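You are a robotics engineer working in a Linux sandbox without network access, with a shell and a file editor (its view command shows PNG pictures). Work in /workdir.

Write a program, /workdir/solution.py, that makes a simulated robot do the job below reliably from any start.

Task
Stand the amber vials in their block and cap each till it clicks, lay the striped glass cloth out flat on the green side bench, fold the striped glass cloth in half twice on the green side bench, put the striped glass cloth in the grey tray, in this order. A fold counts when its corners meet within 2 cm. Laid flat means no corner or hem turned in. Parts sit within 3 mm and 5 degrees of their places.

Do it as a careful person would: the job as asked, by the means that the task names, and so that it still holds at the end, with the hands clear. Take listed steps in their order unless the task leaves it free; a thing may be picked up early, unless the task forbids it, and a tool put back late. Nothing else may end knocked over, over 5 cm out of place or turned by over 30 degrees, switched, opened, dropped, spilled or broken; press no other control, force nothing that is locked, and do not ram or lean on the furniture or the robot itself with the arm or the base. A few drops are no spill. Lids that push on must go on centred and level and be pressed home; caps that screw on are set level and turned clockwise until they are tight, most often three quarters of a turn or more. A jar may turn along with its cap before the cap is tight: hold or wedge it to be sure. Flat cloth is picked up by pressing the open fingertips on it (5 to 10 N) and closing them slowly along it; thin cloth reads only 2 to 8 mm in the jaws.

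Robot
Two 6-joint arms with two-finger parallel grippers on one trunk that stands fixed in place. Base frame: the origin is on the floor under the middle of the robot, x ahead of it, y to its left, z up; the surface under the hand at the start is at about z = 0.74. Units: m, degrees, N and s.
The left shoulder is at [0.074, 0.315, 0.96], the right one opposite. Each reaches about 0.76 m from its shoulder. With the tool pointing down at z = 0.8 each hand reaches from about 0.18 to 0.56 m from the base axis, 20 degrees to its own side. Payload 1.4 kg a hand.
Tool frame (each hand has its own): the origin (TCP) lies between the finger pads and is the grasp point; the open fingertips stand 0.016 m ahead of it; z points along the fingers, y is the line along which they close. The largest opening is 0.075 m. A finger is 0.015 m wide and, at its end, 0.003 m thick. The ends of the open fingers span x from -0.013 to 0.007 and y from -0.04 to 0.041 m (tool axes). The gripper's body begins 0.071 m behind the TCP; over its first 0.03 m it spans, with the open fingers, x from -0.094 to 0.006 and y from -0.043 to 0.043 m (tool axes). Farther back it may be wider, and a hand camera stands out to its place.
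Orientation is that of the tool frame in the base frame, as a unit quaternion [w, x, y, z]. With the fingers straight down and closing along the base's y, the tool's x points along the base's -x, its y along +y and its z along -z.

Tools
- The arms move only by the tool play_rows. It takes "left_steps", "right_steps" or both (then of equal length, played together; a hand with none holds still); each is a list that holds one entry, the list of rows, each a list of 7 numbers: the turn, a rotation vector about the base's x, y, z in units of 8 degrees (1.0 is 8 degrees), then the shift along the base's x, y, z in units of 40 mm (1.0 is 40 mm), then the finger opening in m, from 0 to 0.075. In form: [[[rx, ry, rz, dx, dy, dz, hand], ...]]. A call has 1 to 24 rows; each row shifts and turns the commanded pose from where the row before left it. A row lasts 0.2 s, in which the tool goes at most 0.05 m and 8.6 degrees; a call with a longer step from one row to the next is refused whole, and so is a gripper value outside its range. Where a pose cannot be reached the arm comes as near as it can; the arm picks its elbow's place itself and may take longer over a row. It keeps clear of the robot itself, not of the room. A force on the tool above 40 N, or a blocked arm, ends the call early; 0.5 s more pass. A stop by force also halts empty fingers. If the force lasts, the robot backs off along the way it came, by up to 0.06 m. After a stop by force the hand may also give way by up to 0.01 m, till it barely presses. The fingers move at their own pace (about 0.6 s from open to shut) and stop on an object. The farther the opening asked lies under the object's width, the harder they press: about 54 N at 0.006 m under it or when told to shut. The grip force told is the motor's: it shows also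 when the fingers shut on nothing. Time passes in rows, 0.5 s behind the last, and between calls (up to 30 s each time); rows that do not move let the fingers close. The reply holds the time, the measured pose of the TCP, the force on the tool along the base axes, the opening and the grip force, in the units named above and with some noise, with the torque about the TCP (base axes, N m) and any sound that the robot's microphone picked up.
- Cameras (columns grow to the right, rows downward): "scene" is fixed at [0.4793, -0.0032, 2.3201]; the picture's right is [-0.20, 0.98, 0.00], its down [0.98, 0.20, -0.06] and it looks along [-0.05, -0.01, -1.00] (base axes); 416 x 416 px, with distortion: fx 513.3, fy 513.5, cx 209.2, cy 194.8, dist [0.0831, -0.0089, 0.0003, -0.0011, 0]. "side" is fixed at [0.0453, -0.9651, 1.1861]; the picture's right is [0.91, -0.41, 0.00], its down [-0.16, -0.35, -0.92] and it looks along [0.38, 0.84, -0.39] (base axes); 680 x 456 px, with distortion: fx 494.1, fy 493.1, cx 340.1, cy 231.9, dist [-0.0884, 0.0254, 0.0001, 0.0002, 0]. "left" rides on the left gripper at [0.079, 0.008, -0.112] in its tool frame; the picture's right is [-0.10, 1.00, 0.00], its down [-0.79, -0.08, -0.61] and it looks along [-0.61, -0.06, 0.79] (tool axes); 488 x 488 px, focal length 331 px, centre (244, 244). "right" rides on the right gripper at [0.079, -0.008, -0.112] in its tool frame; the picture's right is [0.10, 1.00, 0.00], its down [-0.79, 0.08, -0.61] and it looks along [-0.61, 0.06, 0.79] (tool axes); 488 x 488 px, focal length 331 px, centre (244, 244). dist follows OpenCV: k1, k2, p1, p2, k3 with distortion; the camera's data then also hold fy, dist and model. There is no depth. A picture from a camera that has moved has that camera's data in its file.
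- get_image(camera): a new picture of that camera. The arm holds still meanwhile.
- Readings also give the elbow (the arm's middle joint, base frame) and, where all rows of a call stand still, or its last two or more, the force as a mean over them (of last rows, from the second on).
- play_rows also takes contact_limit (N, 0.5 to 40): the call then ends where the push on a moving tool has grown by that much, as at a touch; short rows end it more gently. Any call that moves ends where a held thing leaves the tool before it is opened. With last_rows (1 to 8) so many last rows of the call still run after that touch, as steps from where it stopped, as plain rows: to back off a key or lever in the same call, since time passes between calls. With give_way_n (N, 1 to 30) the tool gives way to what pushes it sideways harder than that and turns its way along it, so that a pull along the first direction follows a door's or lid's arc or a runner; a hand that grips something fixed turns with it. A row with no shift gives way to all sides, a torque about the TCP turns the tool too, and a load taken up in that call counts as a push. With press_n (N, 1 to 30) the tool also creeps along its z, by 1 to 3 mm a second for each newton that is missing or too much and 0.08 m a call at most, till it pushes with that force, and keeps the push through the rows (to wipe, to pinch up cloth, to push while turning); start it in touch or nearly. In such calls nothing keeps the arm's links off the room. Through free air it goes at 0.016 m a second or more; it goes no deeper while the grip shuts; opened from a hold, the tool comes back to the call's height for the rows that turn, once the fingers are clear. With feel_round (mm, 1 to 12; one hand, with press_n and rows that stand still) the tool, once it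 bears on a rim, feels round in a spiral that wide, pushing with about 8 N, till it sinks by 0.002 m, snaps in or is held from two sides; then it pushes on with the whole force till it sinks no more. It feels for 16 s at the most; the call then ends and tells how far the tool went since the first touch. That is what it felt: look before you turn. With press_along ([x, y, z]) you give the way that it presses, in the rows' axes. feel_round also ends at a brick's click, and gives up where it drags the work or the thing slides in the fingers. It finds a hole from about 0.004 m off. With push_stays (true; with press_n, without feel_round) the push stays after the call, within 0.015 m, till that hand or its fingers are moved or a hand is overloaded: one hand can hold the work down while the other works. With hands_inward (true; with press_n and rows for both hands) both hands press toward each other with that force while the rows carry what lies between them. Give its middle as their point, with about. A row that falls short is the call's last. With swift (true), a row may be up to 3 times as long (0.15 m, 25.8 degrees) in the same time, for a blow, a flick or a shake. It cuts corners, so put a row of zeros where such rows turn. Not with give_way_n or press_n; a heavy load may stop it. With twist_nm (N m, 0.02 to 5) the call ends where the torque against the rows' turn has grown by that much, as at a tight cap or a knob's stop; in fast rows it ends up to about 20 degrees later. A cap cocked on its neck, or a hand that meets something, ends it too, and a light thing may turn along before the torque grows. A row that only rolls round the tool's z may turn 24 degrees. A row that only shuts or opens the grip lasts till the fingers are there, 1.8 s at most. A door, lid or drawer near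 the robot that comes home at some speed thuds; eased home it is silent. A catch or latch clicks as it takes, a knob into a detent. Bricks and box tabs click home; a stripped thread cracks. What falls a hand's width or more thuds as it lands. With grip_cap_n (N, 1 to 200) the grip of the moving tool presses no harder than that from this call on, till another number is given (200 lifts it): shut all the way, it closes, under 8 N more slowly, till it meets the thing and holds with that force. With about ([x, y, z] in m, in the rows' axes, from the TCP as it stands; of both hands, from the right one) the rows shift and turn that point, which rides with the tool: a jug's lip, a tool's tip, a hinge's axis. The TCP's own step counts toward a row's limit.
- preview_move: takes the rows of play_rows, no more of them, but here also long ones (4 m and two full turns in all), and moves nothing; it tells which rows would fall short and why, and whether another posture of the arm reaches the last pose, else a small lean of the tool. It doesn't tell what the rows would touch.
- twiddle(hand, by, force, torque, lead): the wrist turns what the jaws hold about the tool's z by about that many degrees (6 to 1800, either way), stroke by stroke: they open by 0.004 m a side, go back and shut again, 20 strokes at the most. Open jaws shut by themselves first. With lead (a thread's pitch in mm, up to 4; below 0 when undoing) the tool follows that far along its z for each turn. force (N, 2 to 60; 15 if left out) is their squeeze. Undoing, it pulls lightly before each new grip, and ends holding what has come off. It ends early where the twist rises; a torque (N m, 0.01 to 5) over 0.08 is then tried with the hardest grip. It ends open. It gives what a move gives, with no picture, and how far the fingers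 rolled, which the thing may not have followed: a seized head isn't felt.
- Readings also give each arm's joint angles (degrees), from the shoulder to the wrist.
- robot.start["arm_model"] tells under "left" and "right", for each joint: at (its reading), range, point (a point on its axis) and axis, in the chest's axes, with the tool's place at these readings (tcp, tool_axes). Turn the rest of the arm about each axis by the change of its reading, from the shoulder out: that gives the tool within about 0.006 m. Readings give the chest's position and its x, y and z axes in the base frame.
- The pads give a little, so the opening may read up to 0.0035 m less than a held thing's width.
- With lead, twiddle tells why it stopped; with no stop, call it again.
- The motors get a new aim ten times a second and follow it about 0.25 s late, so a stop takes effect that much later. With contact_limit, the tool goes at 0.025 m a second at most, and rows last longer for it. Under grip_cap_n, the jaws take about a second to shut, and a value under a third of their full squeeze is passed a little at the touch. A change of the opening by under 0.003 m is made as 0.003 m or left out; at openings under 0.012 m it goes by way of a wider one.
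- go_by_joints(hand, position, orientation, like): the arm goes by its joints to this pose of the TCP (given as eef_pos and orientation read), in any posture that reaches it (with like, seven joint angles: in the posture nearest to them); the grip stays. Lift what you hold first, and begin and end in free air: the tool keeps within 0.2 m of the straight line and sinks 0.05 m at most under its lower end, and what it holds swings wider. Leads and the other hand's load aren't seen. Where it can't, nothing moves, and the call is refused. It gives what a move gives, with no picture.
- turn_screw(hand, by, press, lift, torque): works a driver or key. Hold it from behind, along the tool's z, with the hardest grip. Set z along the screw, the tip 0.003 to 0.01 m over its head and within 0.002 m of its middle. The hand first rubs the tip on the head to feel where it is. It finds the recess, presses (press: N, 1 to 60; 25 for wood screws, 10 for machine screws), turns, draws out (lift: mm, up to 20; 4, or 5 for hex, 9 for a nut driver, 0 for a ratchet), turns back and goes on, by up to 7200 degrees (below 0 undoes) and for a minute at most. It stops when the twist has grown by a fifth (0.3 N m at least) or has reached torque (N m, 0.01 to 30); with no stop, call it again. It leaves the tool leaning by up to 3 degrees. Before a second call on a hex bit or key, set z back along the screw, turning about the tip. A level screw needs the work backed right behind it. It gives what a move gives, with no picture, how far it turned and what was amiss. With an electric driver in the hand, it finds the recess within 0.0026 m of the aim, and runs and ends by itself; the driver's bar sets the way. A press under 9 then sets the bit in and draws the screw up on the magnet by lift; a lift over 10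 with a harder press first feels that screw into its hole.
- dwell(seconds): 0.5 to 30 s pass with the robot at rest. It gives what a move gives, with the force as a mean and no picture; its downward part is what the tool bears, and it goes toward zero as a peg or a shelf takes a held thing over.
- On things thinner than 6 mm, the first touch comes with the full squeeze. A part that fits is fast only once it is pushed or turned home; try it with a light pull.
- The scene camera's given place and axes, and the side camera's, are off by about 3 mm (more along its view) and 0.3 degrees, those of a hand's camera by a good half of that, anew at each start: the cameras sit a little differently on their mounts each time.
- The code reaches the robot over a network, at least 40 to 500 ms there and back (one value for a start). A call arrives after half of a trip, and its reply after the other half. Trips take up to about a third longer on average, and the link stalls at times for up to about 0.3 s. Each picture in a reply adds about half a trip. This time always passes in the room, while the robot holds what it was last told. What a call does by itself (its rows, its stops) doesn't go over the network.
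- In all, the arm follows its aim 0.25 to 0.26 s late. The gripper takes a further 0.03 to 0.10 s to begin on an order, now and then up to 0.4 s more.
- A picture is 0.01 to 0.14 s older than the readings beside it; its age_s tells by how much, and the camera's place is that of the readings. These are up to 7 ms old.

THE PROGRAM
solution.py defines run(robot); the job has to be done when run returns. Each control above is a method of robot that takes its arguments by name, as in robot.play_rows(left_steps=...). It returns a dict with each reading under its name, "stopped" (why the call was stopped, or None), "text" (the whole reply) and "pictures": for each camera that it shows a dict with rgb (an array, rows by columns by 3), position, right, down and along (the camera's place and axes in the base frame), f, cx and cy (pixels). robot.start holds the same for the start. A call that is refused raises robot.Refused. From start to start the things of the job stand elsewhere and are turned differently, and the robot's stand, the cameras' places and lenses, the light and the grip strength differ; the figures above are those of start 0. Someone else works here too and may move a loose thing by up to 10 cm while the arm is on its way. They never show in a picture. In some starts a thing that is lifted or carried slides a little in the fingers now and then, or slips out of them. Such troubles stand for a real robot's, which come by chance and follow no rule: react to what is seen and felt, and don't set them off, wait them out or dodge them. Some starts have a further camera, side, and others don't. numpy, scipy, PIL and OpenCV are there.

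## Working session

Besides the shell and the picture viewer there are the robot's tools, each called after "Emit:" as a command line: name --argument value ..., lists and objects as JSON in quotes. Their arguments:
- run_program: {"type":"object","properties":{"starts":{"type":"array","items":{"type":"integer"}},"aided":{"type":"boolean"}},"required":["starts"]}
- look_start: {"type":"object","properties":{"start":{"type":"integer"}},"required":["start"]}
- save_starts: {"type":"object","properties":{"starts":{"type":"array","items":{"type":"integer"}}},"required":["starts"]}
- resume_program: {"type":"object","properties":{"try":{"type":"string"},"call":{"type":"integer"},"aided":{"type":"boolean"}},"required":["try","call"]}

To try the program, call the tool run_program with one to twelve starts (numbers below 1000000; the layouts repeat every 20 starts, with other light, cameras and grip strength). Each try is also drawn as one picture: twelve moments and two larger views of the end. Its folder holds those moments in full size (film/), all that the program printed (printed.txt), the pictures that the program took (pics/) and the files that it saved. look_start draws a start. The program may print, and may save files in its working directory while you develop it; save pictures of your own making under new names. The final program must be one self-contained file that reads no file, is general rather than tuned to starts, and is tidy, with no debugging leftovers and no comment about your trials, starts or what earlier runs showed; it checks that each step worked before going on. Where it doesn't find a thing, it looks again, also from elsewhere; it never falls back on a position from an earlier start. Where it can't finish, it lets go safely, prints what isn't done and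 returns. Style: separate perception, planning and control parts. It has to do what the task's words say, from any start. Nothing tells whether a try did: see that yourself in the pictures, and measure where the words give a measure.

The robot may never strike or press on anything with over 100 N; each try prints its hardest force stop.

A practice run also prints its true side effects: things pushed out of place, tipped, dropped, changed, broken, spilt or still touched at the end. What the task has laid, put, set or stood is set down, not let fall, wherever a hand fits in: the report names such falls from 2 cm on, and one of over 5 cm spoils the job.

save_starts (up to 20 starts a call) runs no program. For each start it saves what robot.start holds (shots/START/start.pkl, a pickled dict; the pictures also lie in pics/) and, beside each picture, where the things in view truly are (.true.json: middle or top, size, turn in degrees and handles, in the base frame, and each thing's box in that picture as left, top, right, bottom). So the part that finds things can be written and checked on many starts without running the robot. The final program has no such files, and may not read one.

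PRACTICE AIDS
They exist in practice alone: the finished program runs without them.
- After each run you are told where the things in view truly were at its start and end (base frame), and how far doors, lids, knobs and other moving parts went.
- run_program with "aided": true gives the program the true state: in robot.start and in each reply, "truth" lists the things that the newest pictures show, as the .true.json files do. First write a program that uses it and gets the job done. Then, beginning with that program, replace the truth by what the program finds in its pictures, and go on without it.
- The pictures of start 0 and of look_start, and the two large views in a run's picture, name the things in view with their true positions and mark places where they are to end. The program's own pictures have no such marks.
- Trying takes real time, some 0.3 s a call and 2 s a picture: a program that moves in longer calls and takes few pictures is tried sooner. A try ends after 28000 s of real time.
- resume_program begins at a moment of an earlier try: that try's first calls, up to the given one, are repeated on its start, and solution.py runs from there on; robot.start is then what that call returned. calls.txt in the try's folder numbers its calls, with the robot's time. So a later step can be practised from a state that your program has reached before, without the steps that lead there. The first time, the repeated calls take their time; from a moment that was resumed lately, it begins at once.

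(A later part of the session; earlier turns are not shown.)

Emit:
run_program --starts '[100,101,104,106,107,108,109,110,111,113,118,119]' --aided true

```text
start 100: the program ran to its end; ended at 354 s after 276 calls; force stops 0; side effects: none; picture: runs/013_start100/film.png
truly, at the start (base frame, m): amber vial middle [0.515, 0.42, 0.766], turned 52.0 degrees; amber vial middle [0.289, 0.198, 0.766], turned 8.0 degrees; amber vial middle [0.665, 0.475, 0.766], turned -99.0 degrees; amber vial middle [0.597, 0.507, 0.766], turned 42.0 degrees; white snap cap middle [0.367, 0.4, 0.746], turned 42.0 degrees; white snap cap middle [0.497, 0.167, 0.746], turned -69.0 degrees; white snap cap middle [0.316, 0.267, 0.746], turned 51.0 degrees; white snap cap middle [0.392, 0.197, 0.746], turned -103.0 degrees; striped glass cloth middle [0.489, -0.044, 0.763], its own corners [[0.587, -0.025, 0.741], [0.57, -0.131, 0.741], [0.483, -0.042, 0.785], [0.416, 0.075, 0.742]], 23% lying open; green side bench top [0.542, 0.01, 0.74], turned -90.0 degrees; grey tray top [0.472, -0.409, 0.744], turned -94.0 degrees; long vial block middle [0.442, 0.38, 0.751], turned -90.0 degrees
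truly, at the end (base frame, m): amber vial middle [0.442, 0.359, 0.772], turned 104.0 degrees; amber vial middle [0.442, 0.317, 0.772], turned 32.0 degrees; amber vial middle [0.665, 0.475, 0.766], turned -99.0 degrees; amber vial middle [0.442, 0.401, 0.772], turned 60.0 degrees; white snap cap middle [0.442, 0.359, 0.795], turned 24.0 degrees; white snap cap middle [0.497, 0.167, 0.746], turned -69.0 degrees; white snap cap middle [0.442, 0.317, 0.795], turned 59.0 degrees; white snap cap middle [0.442, 0.401, 0.795], turned -86.0 degrees; striped glass cloth middle [0.489, -0.044, 0.763], its own corners [[0.587, -0.025, 0.741], [0.57, -0.131, 0.741], [0.483, -0.042, 0.785], [0.416, 0.075, 0.742]], 23% lying open; green side bench top [0.542, 0.01, 0.74], turned -90.0 degrees; grey tray top [0.472, -0.409, 0.744], turned -94.0 degrees; long vial block middle [0.442, 0.38, 0.751], turned -90.0 degrees; grey tray middle [0.472, -0.409, 0.755], turned -94.0 degrees

start 101: the program ran to its end; ended at 328 s after 252 calls; force stops 0; side effects: none; picture: runs/013_start101/film.png
truly, at the start (base frame, m): amber vial middle [0.39, 0.589, 0.766], turned -47.0 degrees; amber vial middle [0.596, 0.54, 0.766], turned -127.0 degrees; amber vial middle [0.554, 0.588, 0.766], turned 1.0 degrees; amber vial middle [0.515, 0.471, 0.766], turned -142.0 degrees; white snap cap middle [0.446, 0.196, 0.746], turned 1.0 degrees; white snap cap middle [0.294, 0.512, 0.746], turned -32.0 degrees; white snap cap middle [0.317, 0.378, 0.746], turned 79.0 degrees; white snap cap middle [0.262, 0.36, 0.746], turned 68.0 degrees; striped glass cloth middle [0.484, 0.062, 0.76], its own corners [[0.588, 0.021, 0.741], [0.509, -0.054, 0.762], [0.453, 0.102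, 0.785], [0.49, 0.187, 0.741]], 23% lying open; green side bench top [0.542, 0.01, 0.74], turned -90.0 degrees; grey tray top [0.496, -0.39, 0.744], turned -80.0 degrees; long vial block middle [0.442, 0.38, 0.751], turned -90.0 degrees
truly, at the end (base frame, m): amber vial middle [0.441, 0.317, 0.772], turned -88.0 degrees; amber vial middle [0.442, 0.443, 0.772], turned -113.0 degrees; amber vial middle [0.441, 0.402, 0.772], turned 12.0 degrees; amber vial middle [0.441, 0.358, 0.772], turned -124.0 degrees; white snap cap middle [0.442, 0.443, 0.795], turned 76.0 degrees; white snap cap middle [0.441, 0.402, 0.795], turned -86.0 degrees; white snap cap middle [0.441, 0.358, 0.795], turned 61.0 degrees; white snap cap middle [0.441, 0.317, 0.795], turned 51.0 degrees; striped glass cloth middle [0.484, 0.062, 0.759], its own corners [[0.588, 0.021, 0.741], [0.509, -0.054, 0.762], [0.453, 0.102, 0.785], [0.49, 0.188, 0.741]], 23% lying open; green side bench top [0.542, 0.01, 0.74], turned -90.0 degrees; grey tray top [0.496, -0.39, 0.744], turned -80.0 degrees; long vial block middle [0.441, 0.38, 0.751], turned -90.0 degrees; grey tray middle [0.496, -0.39, 0.755], turned -80.0 degrees

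start 104: the program ran to its end; ended at 320 s after 252 calls; force stops 0; side effects: none; picture: runs/013_start104/film.png
truly, at the start (base frame, m): amber vial middle [0.343, 0.385, 0.766], turned -177.0 degrees; amber vial middle [0.585, 0.19, 0.766], turned 149.0 degrees; amber vial middle [0.355, 0.505, 0.766], turned -74.0 degrees; amber vial middle [0.368, 0.283, 0.766], turned 83.0 degrees; white snap cap middle [0.422, 0.194, 0.746], turned -39.0 degrees; white snap cap middle [0.353, 0.214, 0.746], turned 129.0 degrees; white snap cap middle [0.435, 0.528, 0.746], turned 178.0 degrees; white snap cap middle [0.635, 0.428, 0.746], turned -114.0 degrees; striped glass cloth middle [0.466, 0.012, 0.761], its own corners [[0.581, -0.015, 0.741], [0.501, -0.1, 0.746], [0.477, 0.011, 0.805], [0.438, 0.166, 0.745]], 25% lying open; green side bench top [0.542, -0.04, 0.74], turned -90.0 degrees; grey tray top [0.43, -0.48, 0.744], turned -91.0 degrees; long vial block middle [0.442, 0.33, 0.751], turned -90.0 degrees
truly, at the end (base frame, m): amber vial middle [0.442, 0.268, 0.772], turned 166.0 degrees; amber vial middle [0.442, 0.393, 0.772], turned 152.0 degrees; amber vial middle [0.442, 0.351, 0.772], turned -69.0 degrees; amber vial middle [0.443, 0.309, 0.772], turned 129.0 degrees; white snap cap middle [0.443, 0.309, 0.795], turned 38.0 degrees; white snap cap middle [0.442, 0.268, 0.795], turned 145.0 degrees; white snap cap middle [0.442, 0.351, 0.795], turned 136.0 degrees; white snap cap middle [0.442, 0.393, 0.795], turned -116.0 degrees; striped glass cloth middle [0.466, 0.012, 0.761], its own corners [[0.581, -0.015, 0.741], [0.501, -0.1, 0.746], [0.477, 0.011, 0.805], [0.438, 0.166, 0.745]], 25% lying open; green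 side bench top [0.542, -0.04, 0.74], turned -90.0 degrees; grey tray top [0.43, -0.48, 0.744], turned -91.0 degrees; grey tray middle [0.43, -0.48, 0.755], turned -91.0 degrees; long vial block middle [0.442, 0.33, 0.751], turned -90.0 degrees

start 106: the program ran to its end; ended at 399 s after 258 calls; force stops 0; side effects: none; picture: runs/013_start106/film.png
truly, at the start (base frame, m): amber vial middle [0.404, 0.37, 0.766], turned 63.0 degrees; amber vial middle [0.602, 0.161, 0.766], turned -163.0 degrees; amber vial middle [0.351, 0.264, 0.766], turned -37.0 degrees; amber vial middle [0.685, 0.243, 0.766], turned 32.0 degrees; white snap cap middle [0.484, 0.112, 0.746], turned 130.0 degrees; white snap cap middle [0.652, 0.122, 0.746], turned -30.0 degrees; white snap cap middle [0.602, 0.332, 0.746], turned 6.0 degrees; white snap cap middle [0.401, 0.43, 0.746], turned -67.0 degrees; striped glass cloth middle [0.552, -0.146, 0.759], its own corners [[0.655, -0.107, 0.741], [0.653, -0.216, 0.741], [0.506, -0.116, 0.757], [0.436, -0.028, 0.742]], 26% lying open; green side bench top [0.592, -0.09, 0.74], turned -90.0 degrees; grey tray top [0.511, -0.412, 0.744], turned -64.0 degrees; long vial block middle [0.492, 0.28, 0.751], turned -90.0 degrees; grey tray middle [0.511, -0.412, 0.755], turned -64.0 degrees
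truly, at the end (base frame, m): amber vial middle [0.49, 0.259, 0.772], turned 94.0 degrees; amber vial middle [0.492, 0.3, 0.772], turned -110.0 degrees; amber vial middle [0.491, 0.218, 0.772], turned -31.0 degrees; amber vial middle [0.493, 0.343, 0.772], turned 77.0 degrees; white snap cap middle [0.49, 0.259, 0.795], turned 153.0 degrees; white snap cap middle [0.493, 0.343, 0.795], turned -14.0 degrees; white snap cap middle [0.492, 0.3, 0.795], turned -38.0 degrees; white snap cap middle [0.491, 0.218, 0.795], turned -89.0 degrees; striped glass cloth middle [0.552, -0.146, 0.759], its own corners [[0.655, -0.107, 0.741], [0.653, -0.216, 0.741], [0.506, -0.116, 0.757], [0.436, -0.028, 0.742]], 26% lying open; green side bench top [0.592, -0.09, 0.74], turned -90.0 degrees; grey tray top [0.511, -0.412, 0.744], turned -64.0 degrees; grey tray middle [0.511, -0.412, 0.755], turned -64.0 degrees; long vial block middle [0.491, 0.28, 0.751], turned -91.0 degrees

start 107: the program ran to its end; ended at 234 s after 214 calls; force stops 0; side effects: none; picture: runs/013_start107/film.png
truly, at the start (base frame, m): amber vial middle [0.541, 0.066, 0.766], turned -22.0 degrees; amber vial middle [0.47, 0.073, 0.766], turned -141.0 degrees; amber vial middle [0.579, 0.162, 0.766], turned -103.0 degrees; amber vial middle [0.532, 0.317, 0.766], turned 67.0 degrees; white snap cap middle [0.303, 0.295, 0.746], turned -77.0 degrees; white snap cap middle [0.304, 0.354, 0.746], turned 104.0 degrees; white snap cap middle [0.507, 0.418, 0.746], turned -124.0 degrees; white snap cap middle [0.314, 0.163, 0.746], turned -4.0 degrees; striped glass cloth middle [0.376, -0.227, 0.762], its own corners [[0.482, -0.216, 0.741], [0.461, -0.315, 0.747], [0.358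, -0.245, 0.778], [0.328, -0.105, 0.741]], 24% lying open; green side bench top [0.492, -0.14, 0.74], turned -90.0 degrees; grey tray top [0.432, -0.514, 0.744], turned -74.0 degrees; long vial block middle [0.392, 0.23, 0.751], turned -90.0 degrees
truly, at the end (base frame, m): amber vial middle [0.392, 0.251, 0.772], turned 4.0 degrees; amber vial middle [0.392, 0.167, 0.772], turned -112.0 degrees; amber vial middle [0.392, 0.294, 0.772], turned -98.0 degrees; amber vial middle [0.393, 0.208, 0.772], turned 145.0 degrees; white snap cap middle [0.392, 0.167, 0.795], turned -77.0 degrees; white snap cap middle [0.393, 0.208, 0.795], turned 132.0 degrees; white snap cap middle [0.392, 0.294, 0.795], turned -100.0 degrees; white snap cap middle [0.392, 0.251, 0.795], turned 54.0 degrees; striped glass cloth middle [0.376, -0.227, 0.762], its own corners [[0.482, -0.216, 0.741], [0.461, -0.315, 0.747], [0.358, -0.245, 0.778], [0.328, -0.105, 0.741]], 24% lying open; green side bench top [0.492, -0.14, 0.74], turned -90.0 degrees; grey tray top [0.432, -0.514, 0.744], turned -74.0 degrees; grey tray middle [0.432, -0.514, 0.755], turned -74.0 degrees; long vial block middle [0.392, 0.23, 0.751], turned -90.0 degrees

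start 108: the program ran to its end; ended at 466 s after 303 calls; force stops 0; side effects: none; picture: runs/013_start108/film.png
truly, at the start (base frame, m): amber vial middle [0.352, 0.773, 0.766], turned 168.0 degrees; amber vial middle [0.424, 0.754, 0.766], turned 126.0 degrees; amber vial middle [0.639, 0.532, 0.766], turned -143.0 degrees; amber vial middle [0.301, 0.307, 0.766], turned -81.0 degrees; white snap cap middle [0.403, 0.313, 0.746], turned -37.0 degrees; white snap cap middle [0.514, 0.544, 0.746], turned 130.0 degrees; white snap cap middle [0.313, 0.543, 0.746], turned 125.0 degrees; white snap cap middle [0.49, 0.682, 0.746], turned 89.0 degrees; striped glass cloth middle [0.458, 0.165, 0.761], its own corners [[0.574, 0.171, 0.741], [0.547, 0.069, 0.747], [0.44, 0.181, 0.794], [0.399, 0.3, 0.741]], 26% lying open; green side bench top [0.492, 0.16, 0.74], turned -90.0 degrees; grey tray top [0.455, -0.147, 0.744], turned -90.0 degrees; grey tray middle [0.455, -0.147, 0.755], turned -90.0 degrees; long vial block middle [0.392, 0.53, 0.751], turned -90.0 degrees
truly, at the end (base frame, m): amber vial middle [0.391, 0.51, 0.772], turned 105.0 degrees; amber vial middle [0.391, 0.551, 0.772], turned 116.0 degrees; amber vial middle [0.39, 0.594, 0.772], turned -125.0 degrees; amber vial middle [0.391, 0.468, 0.772], turned -81.0 degrees; white snap cap middle [0.391, 0.468, 0.795], turned -88.0 degrees; white snap cap middle [0.391, 0.551, 0.795], turned 103.0 degrees; white snap cap middle [0.391, 0.51, 0.795], turned 32.0 degrees; white snap cap middle [0.39, 0.594, 0.795], turned 49.0 degrees; striped glass cloth middle [0.458, 0.166, 0.761], its own corners [[0.574, 0.171, 0.741], [0.547, 0.069, 0.747], [0.44, 0.183,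 0.795], [0.397, 0.309, 0.749]], 26% lying open; green side bench top [0.492, 0.16, 0.74], turned -90.0 degrees; grey tray top [0.455, -0.147, 0.744], turned -90.0 degrees; long vial block middle [0.391, 0.53, 0.751], turned -90.0 degrees

start 109: the program ran to its end; ended at 623 s after 446 calls; force stops 0; side effects: none; picture: runs/013_start109/film.png
truly, at the start (base frame, m): amber vial middle [0.523, 0.394, 0.766], turned 145.0 degrees; amber vial middle [0.408, 0.372, 0.766], turned 6.0 degrees; amber vial middle [0.633, 0.032, 0.766], turned 15.0 degrees; amber vial middle [0.244, 0.224, 0.766], turned 166.0 degrees; white snap cap middle [0.333, 0.451, 0.746], turned 93.0 degrees; white snap cap middle [0.492, 0.165, 0.746], turned 51.0 degrees; white snap cap middle [0.295, 0.215, 0.746], turned -14.0 degrees; white snap cap middle [0.605, 0.186, 0.746], turned -94.0 degrees; striped glass cloth middle [0.403, -0.215, 0.763], its own corners [[0.511, -0.236, 0.741], [0.452, -0.331, 0.741], [0.393, -0.2, 0.781], [0.354, -0.07, 0.741]], 25% lying open; green side bench top [0.492, -0.14, 0.74], turned -90.0 degrees; grey tray top [0.505, -0.545, 0.744], turned -94.0 degrees; long vial block middle [0.392, 0.23, 0.751], turned -90.0 degrees
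truly, at the end (base frame, m): amber vial middle [0.39, 0.25, 0.772], turned 167.0 degrees; amber vial middle [0.391, 0.208, 0.772], turned 34.0 degrees; amber vial middle [0.633, 0.032, 0.766], turned 15.0 degrees; amber vial middle [0.391, 0.167, 0.772], turned -167.0 degrees; white snap cap middle [0.391, 0.208, 0.795], turned 63.0 degrees; white snap cap middle [0.39, 0.25, 0.795], turned 111.0 degrees; white snap cap middle [0.391, 0.167, 0.795], turned 6.0 degrees; white snap cap middle [0.605, 0.186, 0.746], turned -94.0 degrees; striped glass cloth middle [0.403, -0.215, 0.763], its own corners [[0.511, -0.236, 0.741], [0.452, -0.331, 0.741], [0.393, -0.2, 0.781], [0.354, -0.07, 0.741]], 25% lying open; green side bench top [0.492, -0.14, 0.74], turned -90.0 degrees; grey tray top [0.505, -0.545, 0.744], turned -94.0 degrees; long vial block middle [0.391, 0.229, 0.751], turned -90.0 degrees; grey tray middle [0.505, -0.545, 0.755], turned -94.0 degrees

start 110: the program ran to its end; ended at 556 s after 359 calls; force stops 0; side effects: none; picture: runs/013_start110/film.png
truly, at the start (base frame, m): amber vial middle [0.547, 0.601, 0.766], turned 95.0 degrees; amber vial middle [0.438, 0.768, 0.766], turned -45.0 degrees; amber vial middle [0.282, 0.803, 0.766], turned 100.0 degrees; amber vial middle [0.566, 0.736, 0.766], turned -168.0 degrees; white snap cap middle [0.317, 0.576, 0.746], turned -165.0 degrees; white snap cap middle [0.291, 0.678, 0.746], turned -72.0 degrees; white snap cap middle [0.506, 0.534, 0.746], turned -97.0 degrees; white snap cap middle [0.394, 0.395, 0.746], turned -45.0 degrees; striped glass cloth middle [0.405, 0.214, 0.762], its own corners [[0.516, 0.213, 0.741], [0.479, 0.123, 0.741], [0.381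, 0.224, 0.754], [0.354, 0.362, 0.743]], 25% lying open; green side bench top [0.492, 0.26, 0.74], turned -90.0 degrees; grey tray top [0.52, -0.15, 0.744], turned -116.0 degrees; long vial block middle [0.392, 0.63, 0.751], turned -90.0 degrees; grey tray middle [0.52, -0.15, 0.755], turned -116.0 degrees
truly, at the end (base frame, m): amber vial middle [0.38, 0.101, 0.753], turned 30.0 degrees; amber vial middle [0.325, -0.01, 0.766], turned -149.0 degrees; amber vial middle [0.345, -0.024, 0.766], turned -9.0 degrees; amber vial middle [0.297, 0.02, 0.753], turned 50.0 degrees; white snap cap middle [0.317, 0.576, 0.746], turned -165.0 degrees; white snap cap middle [0.291, 0.678, 0.746], turned -72.0 degrees; white snap cap middle [0.506, 0.534, 0.746], turned -97.0 degrees; white snap cap middle [0.394, 0.395, 0.746], turned -45.0 degrees; striped glass cloth middle [0.405, 0.214, 0.762], its own corners [[0.516, 0.213, 0.741], [0.479, 0.123, 0.741], [0.381, 0.224, 0.754], [0.354, 0.362, 0.743]], 25% lying open; green side bench top [0.492, 0.26, 0.74], turned -90.0 degrees; grey tray top [0.52, -0.15, 0.744], turned -116.0 degrees; long vial block middle [0.392, 0.63, 0.751], turned -90.0 degrees; blue box middle [0.142, -0.785, 0.767], turned -90.0 degrees

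start 111: the program ran to its end; ended at 271 s after 255 calls; force stops 0; side effects: none; picture: runs/013_start111/film.png
truly, at the start (base frame, m): amber vial middle [0.621, 0.35, 0.766], turned -74.0 degrees; amber vial middle [0.336, 0.228, 0.766], turned 165.0 degrees; amber vial middle [0.695, 0.428, 0.766], turned -136.0 degrees; amber vial middle [0.542, 0.373, 0.766], turned 64.0 degrees; white snap cap middle [0.402, 0.044, 0.746], turned -166.0 degrees; white snap cap middle [0.462, 0.104, 0.746], turned -14.0 degrees; white snap cap middle [0.609, 0.121, 0.746], turned -149.0 degrees; white snap cap middle [0.313, 0.372, 0.746], turned -126.0 degrees; striped glass cloth middle [0.48, -0.158, 0.759], its own corners [[0.594, -0.168, 0.741], [0.553, -0.256, 0.741], [0.469, -0.158, 0.77], [0.453, -0.004, 0.741]], 27% lying open; green side bench top [0.542, -0.09, 0.74], turned -90.0 degrees; grey tray top [0.462, -0.444, 0.744], turned -111.0 degrees; long vial block middle [0.442, 0.28, 0.751], turned -90.0 degrees; grey tray middle [0.462, -0.444, 0.755], turned -111.0 degrees
truly, at the end (base frame, m): amber vial middle [0.442, 0.301, 0.772], turned -41.0 degrees; amber vial middle [0.442, 0.217, 0.772], turned 179.0 degrees; amber vial middle [0.695, 0.428, 0.766], turned -136.0 degrees; amber vial middle [0.441, 0.259, 0.772], turned 93.0 degrees; white snap cap middle [0.441, 0.259, 0.795], turned -129.0 degrees; white snap cap middle [0.442, 0.301, 0.795], turned 52.0 degrees; white snap cap middle [0.609, 0.121, 0.746], turned -149.0 degrees; white snap cap middle [0.442, 0.217, 0.795], turned -142.0 degrees; striped glass cloth middle [0.48, -0.158, 0.759], its own corners [[0.594, -0.168, 0.741], [0.553, -0.256, 0.741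], [0.469, -0.158, 0.77], [0.453, -0.004, 0.741]], 27% lying open; green side bench top [0.542, -0.09, 0.74], turned -90.0 degrees; grey tray top [0.462, -0.444, 0.744], turned -111.0 degrees; grey tray middle [0.462, -0.444, 0.755], turned -111.0 degrees; long vial block middle [0.442, 0.28, 0.751], turned -90.0 degrees

start 113: the program ran to its end; ended at 454 s after 359 calls; force stops 0; side effects: none; picture: runs/013_start113/film.png
truly, at the start (base frame, m): amber vial middle [0.349, -0.102, 0.766], turned 133.0 degrees; amber vial middle [0.43, 0.275, 0.766], turned -140.0 degrees; amber vial middle [0.646, 0.044, 0.766], turned 18.0 degrees; amber vial middle [0.555, 0.194, 0.766], turned 116.0 degrees; white snap cap middle [0.699, 0.242, 0.746], turned 57.0 degrees; white snap cap middle [0.351, -0.012, 0.746], turned 128.0 degrees; white snap cap middle [0.337, 0.348, 0.746], turned -16.0 degrees; white snap cap middle [0.367, 0.141, 0.746], turned -171.0 degrees; striped glass cloth middle [0.476, -0.306, 0.76], its own corners [[0.587, -0.305, 0.741], [0.534, -0.406, 0.741], [0.44, -0.28, 0.787], [0.419, -0.162, 0.746]], 25% lying open; green side bench top [0.592, -0.24, 0.74], turned -90.0 degrees; grey tray top [0.621, -0.606, 0.744], turned -111.0 degrees; long vial block middle [0.492, 0.13, 0.751], turned -90.0 degrees
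truly, at the end (base frame, m): amber vial middle [0.492, 0.108, 0.772], turned -169.0 degrees; amber vial middle [0.492, 0.067, 0.772], turned -125.0 degrees; amber vial middle [0.646, 0.044, 0.766], turned 18.0 degrees; amber vial middle [0.491, 0.15, 0.772], turned 118.0 degrees; white snap cap middle [0.699, 0.242, 0.746], turned 57.0 degrees; white snap cap middle [0.491, 0.15, 0.795], turned 176.0 degrees; white snap cap middle [0.492, 0.067, 0.795], turned -24.0 degrees; white snap cap middle [0.492, 0.108, 0.795], turned -143.0 degrees; striped glass cloth middle [0.476, -0.306, 0.76], its own corners [[0.587, -0.305, 0.741], [0.534, -0.406, 0.741], [0.44, -0.28, 0.787], [0.419, -0.162, 0.746]], 25% lying open; green side bench top [0.592, -0.24, 0.74], turned -90.0 degrees; grey tray top [0.621, -0.606, 0.744], turned -111.0 degrees

start 118: the program ran to its end; ended at 352 s after 233 calls; force stops 0; side effects: none; picture: runs/013_start118/film.png
truly, at the start (base frame, m): amber vial middle [0.415, 0.571, 0.766], turned -3.0 degrees; amber vial middle [0.334, 0.459, 0.766], turned 7.0 degrees; amber vial middle [0.418, 0.4, 0.766], turned 104.0 degrees; amber vial middle [0.485, 0.53, 0.766], turned -175.0 degrees; white snap cap middle [0.326, 0.281, 0.746], turned -18.0 degrees; white snap cap middle [0.351, 0.355, 0.746], turned 41.0 degrees; white snap cap middle [0.385, 0.458, 0.746], turned -88.0 degrees; white snap cap middle [0.616, 0.37, 0.746], turned 100.0 degrees; striped glass cloth middle [0.52, 0.01, 0.762], its own corners [[0.621, 0.027, 0.741], [0.6, -0.076, 0.746], [0.477, 0.024, 0.754], [0.429, 0.136, 0.745]], 27% lying open; green side bench top [0.592, 0.01, 0.74], turned -90.0 degrees; grey tray top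 [0.558, -0.298, 0.744], turned -90.0 degrees; long vial block middle [0.492, 0.38, 0.751], turned -90.0 degrees
truly, at the end (base frame, m): amber vial middle [0.493, 0.401, 0.772], turned -1.0 degrees; amber vial middle [0.492, 0.317, 0.772], turned -23.0 degrees; amber vial middle [0.492, 0.359, 0.772], turned 128.0 degrees; amber vial middle [0.493, 0.444, 0.772], turned -165.0 degrees; white snap cap middle [0.492, 0.317, 0.795], turned -14.0 degrees; white snap cap middle [0.492, 0.359, 0.795], turned 40.0 degrees; white snap cap middle [0.493, 0.401, 0.795], turned -124.0 degrees; white snap cap middle [0.493, 0.444, 0.795], turned 94.0 degrees; striped glass cloth middle [0.52, 0.01, 0.762], its own corners [[0.621, 0.027, 0.741], [0.6, -0.076, 0.746], [0.477, 0.024, 0.754], [0.429, 0.136, 0.745]], 27% lying open; green side bench top [0.592, 0.01, 0.74], turned -90.0 degrees; grey tray top [0.558, -0.298, 0.744], turned -90.0 degrees; long vial block middle [0.492, 0.38, 0.751], turned -90.0 degrees

start 119: the program ran to its end; ended at 344 s after 280 calls; force stops 0; side effects: none; picture: runs/013_start119/film.png
truly, at the start (base frame, m): amber vial middle [0.632, 0.423, 0.766], turned 143.0 degrees; amber vial middle [0.579, 0.15, 0.766], turned 159.0 degrees; amber vial middle [0.501, 0.142, 0.766], turned 86.0 degrees; amber vial middle [0.463, 0.19, 0.766], turned 121.0 degrees; white snap cap middle [0.339, 0.314, 0.746], turned 53.0 degrees; white snap cap middle [0.631, 0.298, 0.746], turned -12.0 degrees; white snap cap middle [0.351, 0.622, 0.746], turned 97.0 degrees; white snap cap middle [0.541, 0.504, 0.746], turned -93.0 degrees; striped glass cloth middle [0.44, 0.0, 0.762], its own corners [[0.555, 0.022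, 0.741], [0.534, -0.083, 0.741], [0.411, -0.009, 0.793], [0.326, 0.11, 0.741]], 27% lying open; green side bench top [0.542, 0.01, 0.74], turned -90.0 degrees; grey tray top [0.558, -0.405, 0.744], turned -81.0 degrees; long vial block middle [0.442, 0.38, 0.751], turned -90.0 degrees
truly, at the end (base frame, m): amber vial middle [0.442, 0.443, 0.772], turned 171.0 degrees; amber vial middle [0.442, 0.401, 0.772], turned 165.0 degrees; amber vial middle [0.441, 0.36, 0.772], turned 145.0 degrees; amber vial middle [0.441, 0.317, 0.772], turned 145.0 degrees; white snap cap middle [0.441, 0.317, 0.795], turned 50.0 degrees; white snap cap middle [0.442, 0.443, 0.795], turned 18.0 degrees; white snap cap middle [0.441, 0.36, 0.795], turned 49.0 degrees; white snap cap middle [0.442, 0.401, 0.795], turned -116.0 degrees; striped glass cloth middle [0.44, 0.0, 0.762], its own corners [[0.555, 0.022, 0.741], [0.534, -0.083, 0.741], [0.411, -0.009, 0.793], [0.326, 0.11, 0.741]], 27% lying open; green side bench top [0.542, 0.01, 0.74], turned -90.0 degrees; grey tray top [0.558, -0.405, 0.744], turned -81.0 degrees; long vial block middle [0.442, 0.38, 0.751], turned -90.0 degrees; grey tray middle [0.558, -0.405, 0.755], turned -81.0 degrees
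```

```bash
cd /workdir && ls && ls src dev runs | head -120 && wc -l src/*
```

```text
__pycache__
dev
pics
runs
shots
solution.py
src
start0
dev:
alt.py
cal.pkl
cal_true.pkl
crop.py
e1.py
e2.py
e3.py
e4.py
e5.py
e6.py
e7.py
e8.py
k0.py
ld.py
lib.py
m0.png
m1.png
m2.png
m3.png
m4.png
mk.sh
mo.py
mont.py
old_ctrl.py
pnp.pkl
t_b.py
t_b2.py
t_c.py
t_d.py
t_e.py
t_fit.py
t_g.py
t_j.py
t_k.py
t_k2.py
t_lag.py
t_m.py
t_o.py
t_p.py
t_pnp.py
t_r2.py
t_room.py
t_s.py
t_stiff.py
t_tip.py
t_v.py
t_v2.py
v.png
x_core.py
x_log.py

runs:
002_start0
003_start0
003_start10
003_start6
004_start0
005_start0
005_start1
005_start16
005_start17
006_start14
006_start18
007_start0
008_start0
009_start1
009_start10
009_start13
009_start2
009_start5
009_start6
009_start8
009_start9
010_start9
011_start0
011_start12
011_start2
012_start16
012_start19
012_start3
012_start5
013_start100
013_start101
013_start104
013_start106
013_start107
013_start108
013_start109
013_start110
013_start111
013_start113
013_start118
013_start119

src:
a_geom.py
b_cam.py
b_survey.py
b_things.py
b_ucloth.py
c_plan.py
d_ctrl.py
e_job.py
  186 src/a_geom.py
  164 src/b_cam.py
  217 src/b_survey.py
  140 src/b_things.py
   16 src/b_ucloth.py
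  151 src/c_plan.py
  173 src/d_ctrl.py
  350 src/e_job.py
 1397 total
```

```bash
cd /workdir && cat src/e_job.py
```

```text
# =====================================================================================================
# The job: getting to know the bench
# =====================================================================================================

CRUISE = BENCH_Z + 0.085


class Workplace:
    """The arms, and what is known of the bench."""

    def __init__(self, robot):
        self.arms = Arms(robot)
        self.models, self.survey, self.fixed_views = self.arms.model, None, []
        self.fixed_cameras = [name for name in ("scene", "side") if name in robot.start["pictures"]]

    def look(self, poses):
        poses = {hand: pose for hand, pose in poses.items() if pose is not None}
        if poses:
            self.arms.through([poses], speed=0.22)
        return [self.arms.picture(hand) for hand in poses]

    def lookouts(self, outward=45, heading=45):
        return {hand: lookout(self.models[hand], outward, heading) for hand in HANDS}

    def find_landmarks(self, survey):
        views = self.fixed_views = [self.arms.picture(name) for name in self.fixed_cameras]
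        for edge in map(find_bench_edge, views):
            if survey.bench.pose is None and edge is not None:
                survey.bench.put((edge, 0.0, 0.0))
        for mark, shape in ((survey.block, (BLOCK_SIZE, BLOCK_TOP, range(-30, 31, 10))),
                            (survey.tray, (TRAY_SIZE, TRAY_TOP - 0.01, range(-45, 46, 5)))):
            (score, pose), view = max(((find_box(view, *shape), view) for view in views), key=lambda match: match[0][0])
            if mark.pose is None and score > 0.6:
                mark.put(pose)
                mark.follow(view, (3, 2))
                mark.put(mark.pose)

    def take_survey(self):
        """Finds the landmarks, and the arms' errors from pictures of them. Tells whether all pictures agree."""
        survey = Survey(self.models)
        for outward, heading in ((45, 45), (0, 0), (-25, -35), (80, 80)):
            if outward < 80 or len(survey.landmarks()) < 3:
                survey.views += self.look(self.lookouts(outward, heading))
            if len(survey.landmarks()) < 3:
                self.find_landmarks(survey)
        if len(survey.landmarks()) < 3:
            return False
        block, tray, close = at_height(survey.block.pose, BLOCK_TOP), at_height(survey.tray.pose, TRAY_TOP), []
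        for turn, tilt, distance in ((0, -8, 0.26), (50, 5, 0.25), (0, 30, 0.28), (-50, 5, 0.25), (0, 5, 0.33)):
            close += self.look({"left": gaze(self.models["left"], block, distance, turn, tilt),
                                "right": gaze(self.models["right"], tray, distance + 0.13, -turn, tilt, 140)})
        survey.views += close
        for hand in HANDS:
            self.models[hand].errors[:] = ArmModel.USUAL
            survey.tips[hand] = find_fingertips(survey.views_of(hand))
            survey.align_wrist(hand)
        survey.adjust((18, 14, 10, 10, 6, 4, 3))
        survey.ends = find_bench_ends(survey.views + self.fixed_views, survey.bench.pose[0])
        self.survey, self.arms.goal = survey, {hand: self.arms.pose(hand) for hand in HANDS}
        shares = [(survey.block if view.model is self.models["left"] else survey.tray).agreement(view) for view in close]
        note("survey", np.round(shares, 2), survey.block.pose, survey.tray.pose, survey.bench.pose[0], survey.ends)
        return min(shares) > 0.3

    def calibrate(self):
        if not any(self.take_survey() for _ in range(3)) and self.survey is None:
            raise Trouble("the bench, the block or the tray was not found")
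        self.arms.through([{"right": self.lookouts()["right"]}])


# =====================================================================================================
# The job: vials and caps
# =====================================================================================================

HOLE_FLOOR, CAP_OVERLAP = BLOCK_TOP - 0.016, 0.010
HOLES = range(4)


class VialWork:
    """Stands the vials in the block and caps them."""

    def __init__(self, place):
        self.arms, self.survey, self.block = place.arms, place.survey, place.survey.block
        self.hand, self.model, self.parts = "left", place.models["left"], Parts(place.survey)
        self.filled = {VIAL: set(), CAP: set()}
        self.heap = heap_posts(self.survey.views + place.fixed_views, self.survey)
        for view in self.survey.views:
            self.parts.notice(view)

    def seat(self, kind, number):
        """Where the foot of a part is to end."""
        z = HOLE_FLOOR + (VIAL.height - CAP_OVERLAP if kind is CAP else 0.0)
        return at_height(self.block.placed(hole_centres()[number]), z)

    def room(self, but=None):
        slab = self.block.placed([(x, y, 0) for x in np.linspace(-0.019, 0.019, 4) for y in np.linspace(-0.079, 0.079, 14)])
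        posts = [(x, y, 0.009, BLOCK_TOP) for x, y, _ in slab] + self.heap + self.parts.posts(but)
        posts += [(*self.seat(kind, number)[:2], kind.radius, self.seat(kind, number)[2] + kind.height)
                  for kind, numbers in self.filled.items() for number in numbers if number != but]
        return Room(posts, self.survey)

    def across(self):
        return float(np.degrees(self.block.pose[2]))

    def travel(self, p, R, jaws=None, grip=None):
        """Goes up, over and down to a pose, high enough for the hand and what it holds."""
        arms, hand = self.arms, self.hand
        (start, axes), cloud = arms.goal[hand], hand_cloud(self.model, OPEN)
        cloud = cloud if grip is None else np.vstack([cloud, grip.foot])
        height = CRUISE - min((cloud @ R[2]).min(), (cloud @ axes[2]).min())
        jaws = arms.jaws[hand] if jaws is None else jaws
        stations = [(at_height(start, height), axes)] if start[2] < height - 0.002 else []
        stations += [(at_height(p, max(p[2], height)), R, jaws)] + ([(p, R, jaws)] if p[2] < height else [])
        if arms.through([{hand: station} for station in stations], speed=0.18):
            raise Trouble("the hand was stopped on its way")
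        if grip is not None and arms.opening(hand) < 0.01:
            raise Trouble("the %s was lost" % grip.kind.name)

    def look_at(self, target, distance=0.33, turn=0.0, grip=None):
        pose = gaze(self.model, target, distance, turn, 10)
        if pose is not None:
            self.travel(*pose, OPEN if grip is None else None, grip)
        return self.arms.picture(self.hand)

    def hunt(self):
        """Looks round the block until all parts that are still wanted are known."""
        wanted = {kind: len(HOLES) - len(numbers) for kind, numbers in self.filled.items()}
        if all(len(self.parts.of(kind)) >= count for kind, count in wanted.items()):
            return
        scene, centre = self.arms.picture("scene"), at_height(self.block.pose, BENCH_Z)
        hints = [foot for kind in wanted for foot in self.parts.search(scene, kind)]
        places = [centre + (x, y, 0) for x, y in ((0.2, 0.15), (0.2, -0.15), (0, -0.3), (-0.1, -0.1), (-0.1, 0.12), (0.05, 0.28))]
        for number, target in enumerate(hints + places):
            if all(len(self.parts.of(kind)) >= count for kind, count in wanted.items()):
                return
            if number >= len(hints) or all(norm(target - part.foot) > 0.025 for part in self.parts.items):
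                self.parts.notice(self.look_at(target))

    def track_block(self, view):
        """Follows the block in a hand camera's picture. Tells whether it is still about where it was."""
        before, clear = self.block.pose, view.clear.copy()
        for number in self.filled[VIAL]:
            view.hide(VIAL.hull(self.seat(VIAL, number) + 0.004 * UP), 5)
        share, view.clear = self.block.follow(view), clear
        note("  block", (self.block.pose - before) * 1e3, "%.2f" % share)
        self.block.pose = self.block.pose if share > 0.55 else before
        return share > 0.55

    def find_block(self, grip=None):
        """Looks for the block afresh."""
        before = self.block.pose
        for turn in (0, 45, -45):
            view = self.look_at(at_height(self.block.pose, BLOCK_TOP), 0.36, turn, grip)
            score, pose = find_box(view, BLOCK_SIZE, BLOCK_TOP, np.degrees(before[2]) + np.arange(-80, 91, 5))
            self.block.pose = pose if score > 0.5 else before
            if self.track_block(view):
                return
        self.block.pose = before
        raise Trouble("the block was not found")

    def take(self, part, grip, heading):
        arms, hand, kind = self.arms, self.hand, part.kind
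        note("take", kind.name, part.foot, "tilt %d heading %d" % (grip.tilt, heading))
        planned = part.foot
        self.travel(*grip.pose(part.foot + (CRUISE - BENCH_Z - grip.kind.height / 2) * UP, heading), OPEN)
        view = arms.picture(hand, border=4)
        if part not in self.parts.notice(view):
            self.parts.items = [other for other in self.parts.items if other is not part]
            dbg(view, [(kind, part.foot, UP)], 'gone')
            raise Trouble("the %s is not where it was" % kind.name)
        if norm(part.foot - planned) > 0.008:
            raise Trouble("the %s has moved" % kind.name)
        p, R = grip.pose(part.foot, heading)
        stopped = arms.through([{hand: (p + 0.055 * UP, R, grip.wide)}, {hand: (p + 0.004 * UP, R)}], speed=0.06)
        view = arms.picture(hand, border=2)
        foot, _, share = kind.fit(view, part.foot, spread=(0.003, 0.003, 0.001, 0.001), reaches=(10, 6, 3, 2))
        note("  low", (part.foot - planned) * 1e3, (foot - part.foot) * 1e3, "%.2f" % share, truth_near(foot))
        if stopped or share < 0.55 or arms.pose(hand)[0][2] > p[2] + 0.011:
            dbg(view, [(kind, foot, UP)], 'low')
            raise Trouble("the fingers did not get round the %s" % kind.name)
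        arms.move(hand, *grip.pose(foot, heading), speed=0.03)
        arms.settle(hand, within=0.0012)
        p, R = arms.pose(hand)
        arms.hold({hand: 2 * kind.radius - 0.008}, rows=2)
        arms.hold({hand: 0.0})
        self.parts.items.remove(part)
        if abs(arms.opening(hand) + 0.001 - 2 * kind.radius) > 0.003:
            raise Trouble("the fingers did not close on the %s" % kind.name)
        grip.foot = R.T @ (foot - p) * (1, 0, 1)

    def let_go(self, grip):
        self.arms.relax(self.hand)
        self.arms.hold({self.hand: grip.loose}, rows=2)
        self.arms.shift(self.hand, (0.03 if grip.kind is VIAL else 0.02) * UP, speed=0.05)

    def set_aside(self, grip):
        """Stands the held part on a free spot of the bench."""
        spot = free_spot(self.model, grip, self.room())
        if spot is None:
            raise Trouble("there is no room for the " + grip.kind.name)
        foot, heading = spot
        note("aside", foot, heading)
        self.travel(*grip.pose(foot + 0.02 * UP, heading), grip=grip)
        grip.see(self.arms.picture(self.hand, border=2))
        self.arms.through([{self.hand: grip.pose(foot + z * UP, heading)} for z in (0.008, -0.004)], speed=0.025)
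        self.let_go(grip)
        self.parts.items.append(Part(grip.kind, foot, 0.3))

    def fetch(self, kind, number):
        """Picks up the nearest loose part for this hole. One that takes a steep hand is first brought nearer."""
        self.hunt()
        if not self.parts.of(kind):
            raise Trouble("no %s was found" % kind.name)
        part = min(self.parts.of(kind), key=lambda part: self.model.distance(part.foot))
        room, seat = self.room(part), self.seat(kind, number)
        cost, grip, heading = plan_pick(self.model, kind, part.foot, room, seat, self.across())
        easy = plan_pick(self.model, kind, seat, self.room(number), None, None)[1]
        if grip is None or easy is not None and grip.tilt > max(20, easy.tilt + 10):
            cost, grip, heading = plan_pick(self.model, kind, part.foot, room, None, None)
            if grip is None:
                raise Trouble("a %s is out of reach" % kind.name)
            self.take(part, grip, heading)
            self.set_aside(grip)
            return None
        self.take(part, grip, heading)
        return grip

    def line_up(self, grip, number):
        """Brings the held part close over its seat. Gives the seat as it is seen from there, and the heading."""
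        arms, hand, kind = self.arms, self.hand, grip.kind
        seat, heights = self.seat(kind, number), [0.06, 0.024] if kind is VIAL else [0.042, 0.026]
        for attempt in range(7):
            cost, heading = grip.best_heading(self.model, seat, grip.loose, self.room(number), self.across())
            if cost > 9:
                break
            pose = grip.pose(seat + heights[0] * UP, heading)
            if len(heights) > 1:
                self.travel(*pose, grip=grip)
            elif arms.move(hand, *pose, speed=0.06) or arms.settle(hand):
                raise Trouble("the hand was stopped over the block")
            view = arms.picture(hand, border=2)
            if not grip.see(view):
                dbg(view, [(kind, *grip.placed(view.tool))], 'unseen')
                break
            found = self.track_block(view)
            dbg(view, [(kind, *grip.placed(view.tool))], 'up', self.block)
            if not found:
                self.find_block(grip)
                seat, heights = self.seat(kind, number), [0.06, heights[-1]]
                continue
            seat = self.seat(kind, number)
            if kind is CAP:
                foot, _, share = VIAL.fit(view, self.seat(VIAL, number), spread=(0.001, 0.001, 0.0005, 0.001), above=0.025)
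                note("  mouth", (foot - self.seat(VIAL, number)) * 1e3, "%.2f" % share)
                seat = at_height(foot, seat[2])
            foot, axis = grip.placed(view.tool)
            note("  miss", (foot - seat) * 1e3)
            if len(heights) == 1 and norm((foot - seat)[:2]) < 0.0012 + 0.0003 * attempt and axis[2] > np.cos(0.03):
                return seat, heading
            heights = heights[-1:]
        self.set_aside(grip)
        raise Trouble("the %s could not be lined up" % kind.name)

    def height(self, grip, seat):
        return grip.placed(self.arms.pose(self.hand))[0][2] - seat[2]

    def lower(self, grip, number, entered):
        """Lowers the held part till it is less than this high over its seat, feeling for the way in. Gives the seat."""
        arms, hand = self.arms, self.hand
        for _ in range(3):
            seat, heading = self.line_up(grip, number)
            arms.move(hand, *grip.pose(seat + (entered - 0.004) * UP, heading), speed=0.02)
            note("  down %.1f" % (self.height(grip, seat) * 1e3))
            if self.height(grip, seat) < entered:
                arms.move(hand, *grip.pose(seat - 0.003 * UP, heading), speed=0.02)
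            if self.height(grip, seat) > 0.005 and arms.opening(hand) > 0.01:
                arms.feel_down(hand, 6)
            note("  IN %.1f" % (self.height(grip, seat) * 1e3))
            if arms.opening(hand) < 0.01:
                raise Trouble("the %s was lost" % grip.kind.name)
            if self.height(grip, seat) < 0.005:
                return seat
            arms.shift(hand, 0.015 * UP, speed=0.04)
        self.set_aside(grip)
        raise Trouble("the %s did not go in" % grip.kind.name)

    def press_till_click(self, most):
        """Presses down harder and harder. Tells whether the cap clicked."""
        arms, hand = self.arms, self.hand
        z, force, clicked = arms.pose(hand)[0][2], 0.0, False
        while not clicked and force < most and arms.pose(hand)[0][2] > z - 0.008:
            stopped, force = arms.push(hand, -4.0 * UP, rows=3), force + 4.0
            clicked = "snap" in arms.heard or "click" in arms.heard
            if stopped:
                return clicked
        note("  pressed", force, clicked, (arms.pose(hand)[0][2] - z) * 1e3, arms.force(hand))
        arms.push(hand, force * UP)
        return clicked

    def thumb(self, number, heading, tilt):
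        """Presses a cap home with the shut fingertips."""
        arms, hand, R = self.arms, self.hand, tool_axes(heading, tilt)
        p = self.seat(CAP, number) + CAP.height * UP - R @ vec(0.005 * np.sign(tilt), 0, 0.016)
        arms.hold({hand: 0.006}, rows=3)
        arms.move(hand, p + 0.008 * UP, R, speed=0.04)
        arms.settle(hand)
        arms.move(hand, p - 0.001 * UP, R, speed=0.02)
        clicked = self.press_till_click(32)
        arms.relax(hand)
        arms.shift(hand, 0.02 * UP, speed=0.05)
        return clicked

    def place(self, kind, number):
        grip = self.fetch(kind, number)
        if grip is None:
            return
        self.lower(grip, number, 0.0125 if kind is VIAL else 0.0065)
        clicked = kind is VIAL or self.press_till_click(24)
        self.let_go(grip)
        self.filled[kind].add(number)
        if not clicked:
            self.thumb(number, bearing(-self.arms.goal[self.hand][1][:, 0]), grip.tilt)

    def inspect(self):
        """Checks in a picture which holes have their vial and their cap."""
        self.find_block()
        view = self.look_at(at_height(self.block.pose, BLOCK_TOP), 0.24, self.across() - self.model.radial(self.block.pose))
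        self.track_block(view)
        for kind, above in ((CAP, -1.0), (VIAL, 0.018)):
            fits = [kind.fit(view, self.seat(kind, n), spread=(0.001, 0.001, 0.002, 0.001), above=above) for n in HOLES]
            note("inspect", kind.name, [(np.round((f[0] - self.seat(kind, n)) * 1e3, 1), round(f[2], 2)) for n, f in enumerate(fits)])
            dbg(view, [(kind, f[0], UP) for f in fits], 'inspect' + kind.name)

    def run(self):
        for kind in (VIAL, CAP):
            for _ in range(16):
                waiting = [number for number in (HOLES if kind is VIAL else self.filled[VIAL]) if number not in self.filled[kind]]
                if not waiting:
                    break
                try:
                    self.place(kind, waiting[0])
                except Trouble as trouble:
                    note("TROUBLE", trouble, self.arms.opening(self.hand))
                    dbg(self.arms.picture(self.hand), [], 'trouble')
                    if "lost" in str(trouble) or "stopped" in str(trouble):
                        self.arms.picture("scene")
                        self.inspect()
                        raise
            self.inspect()
```

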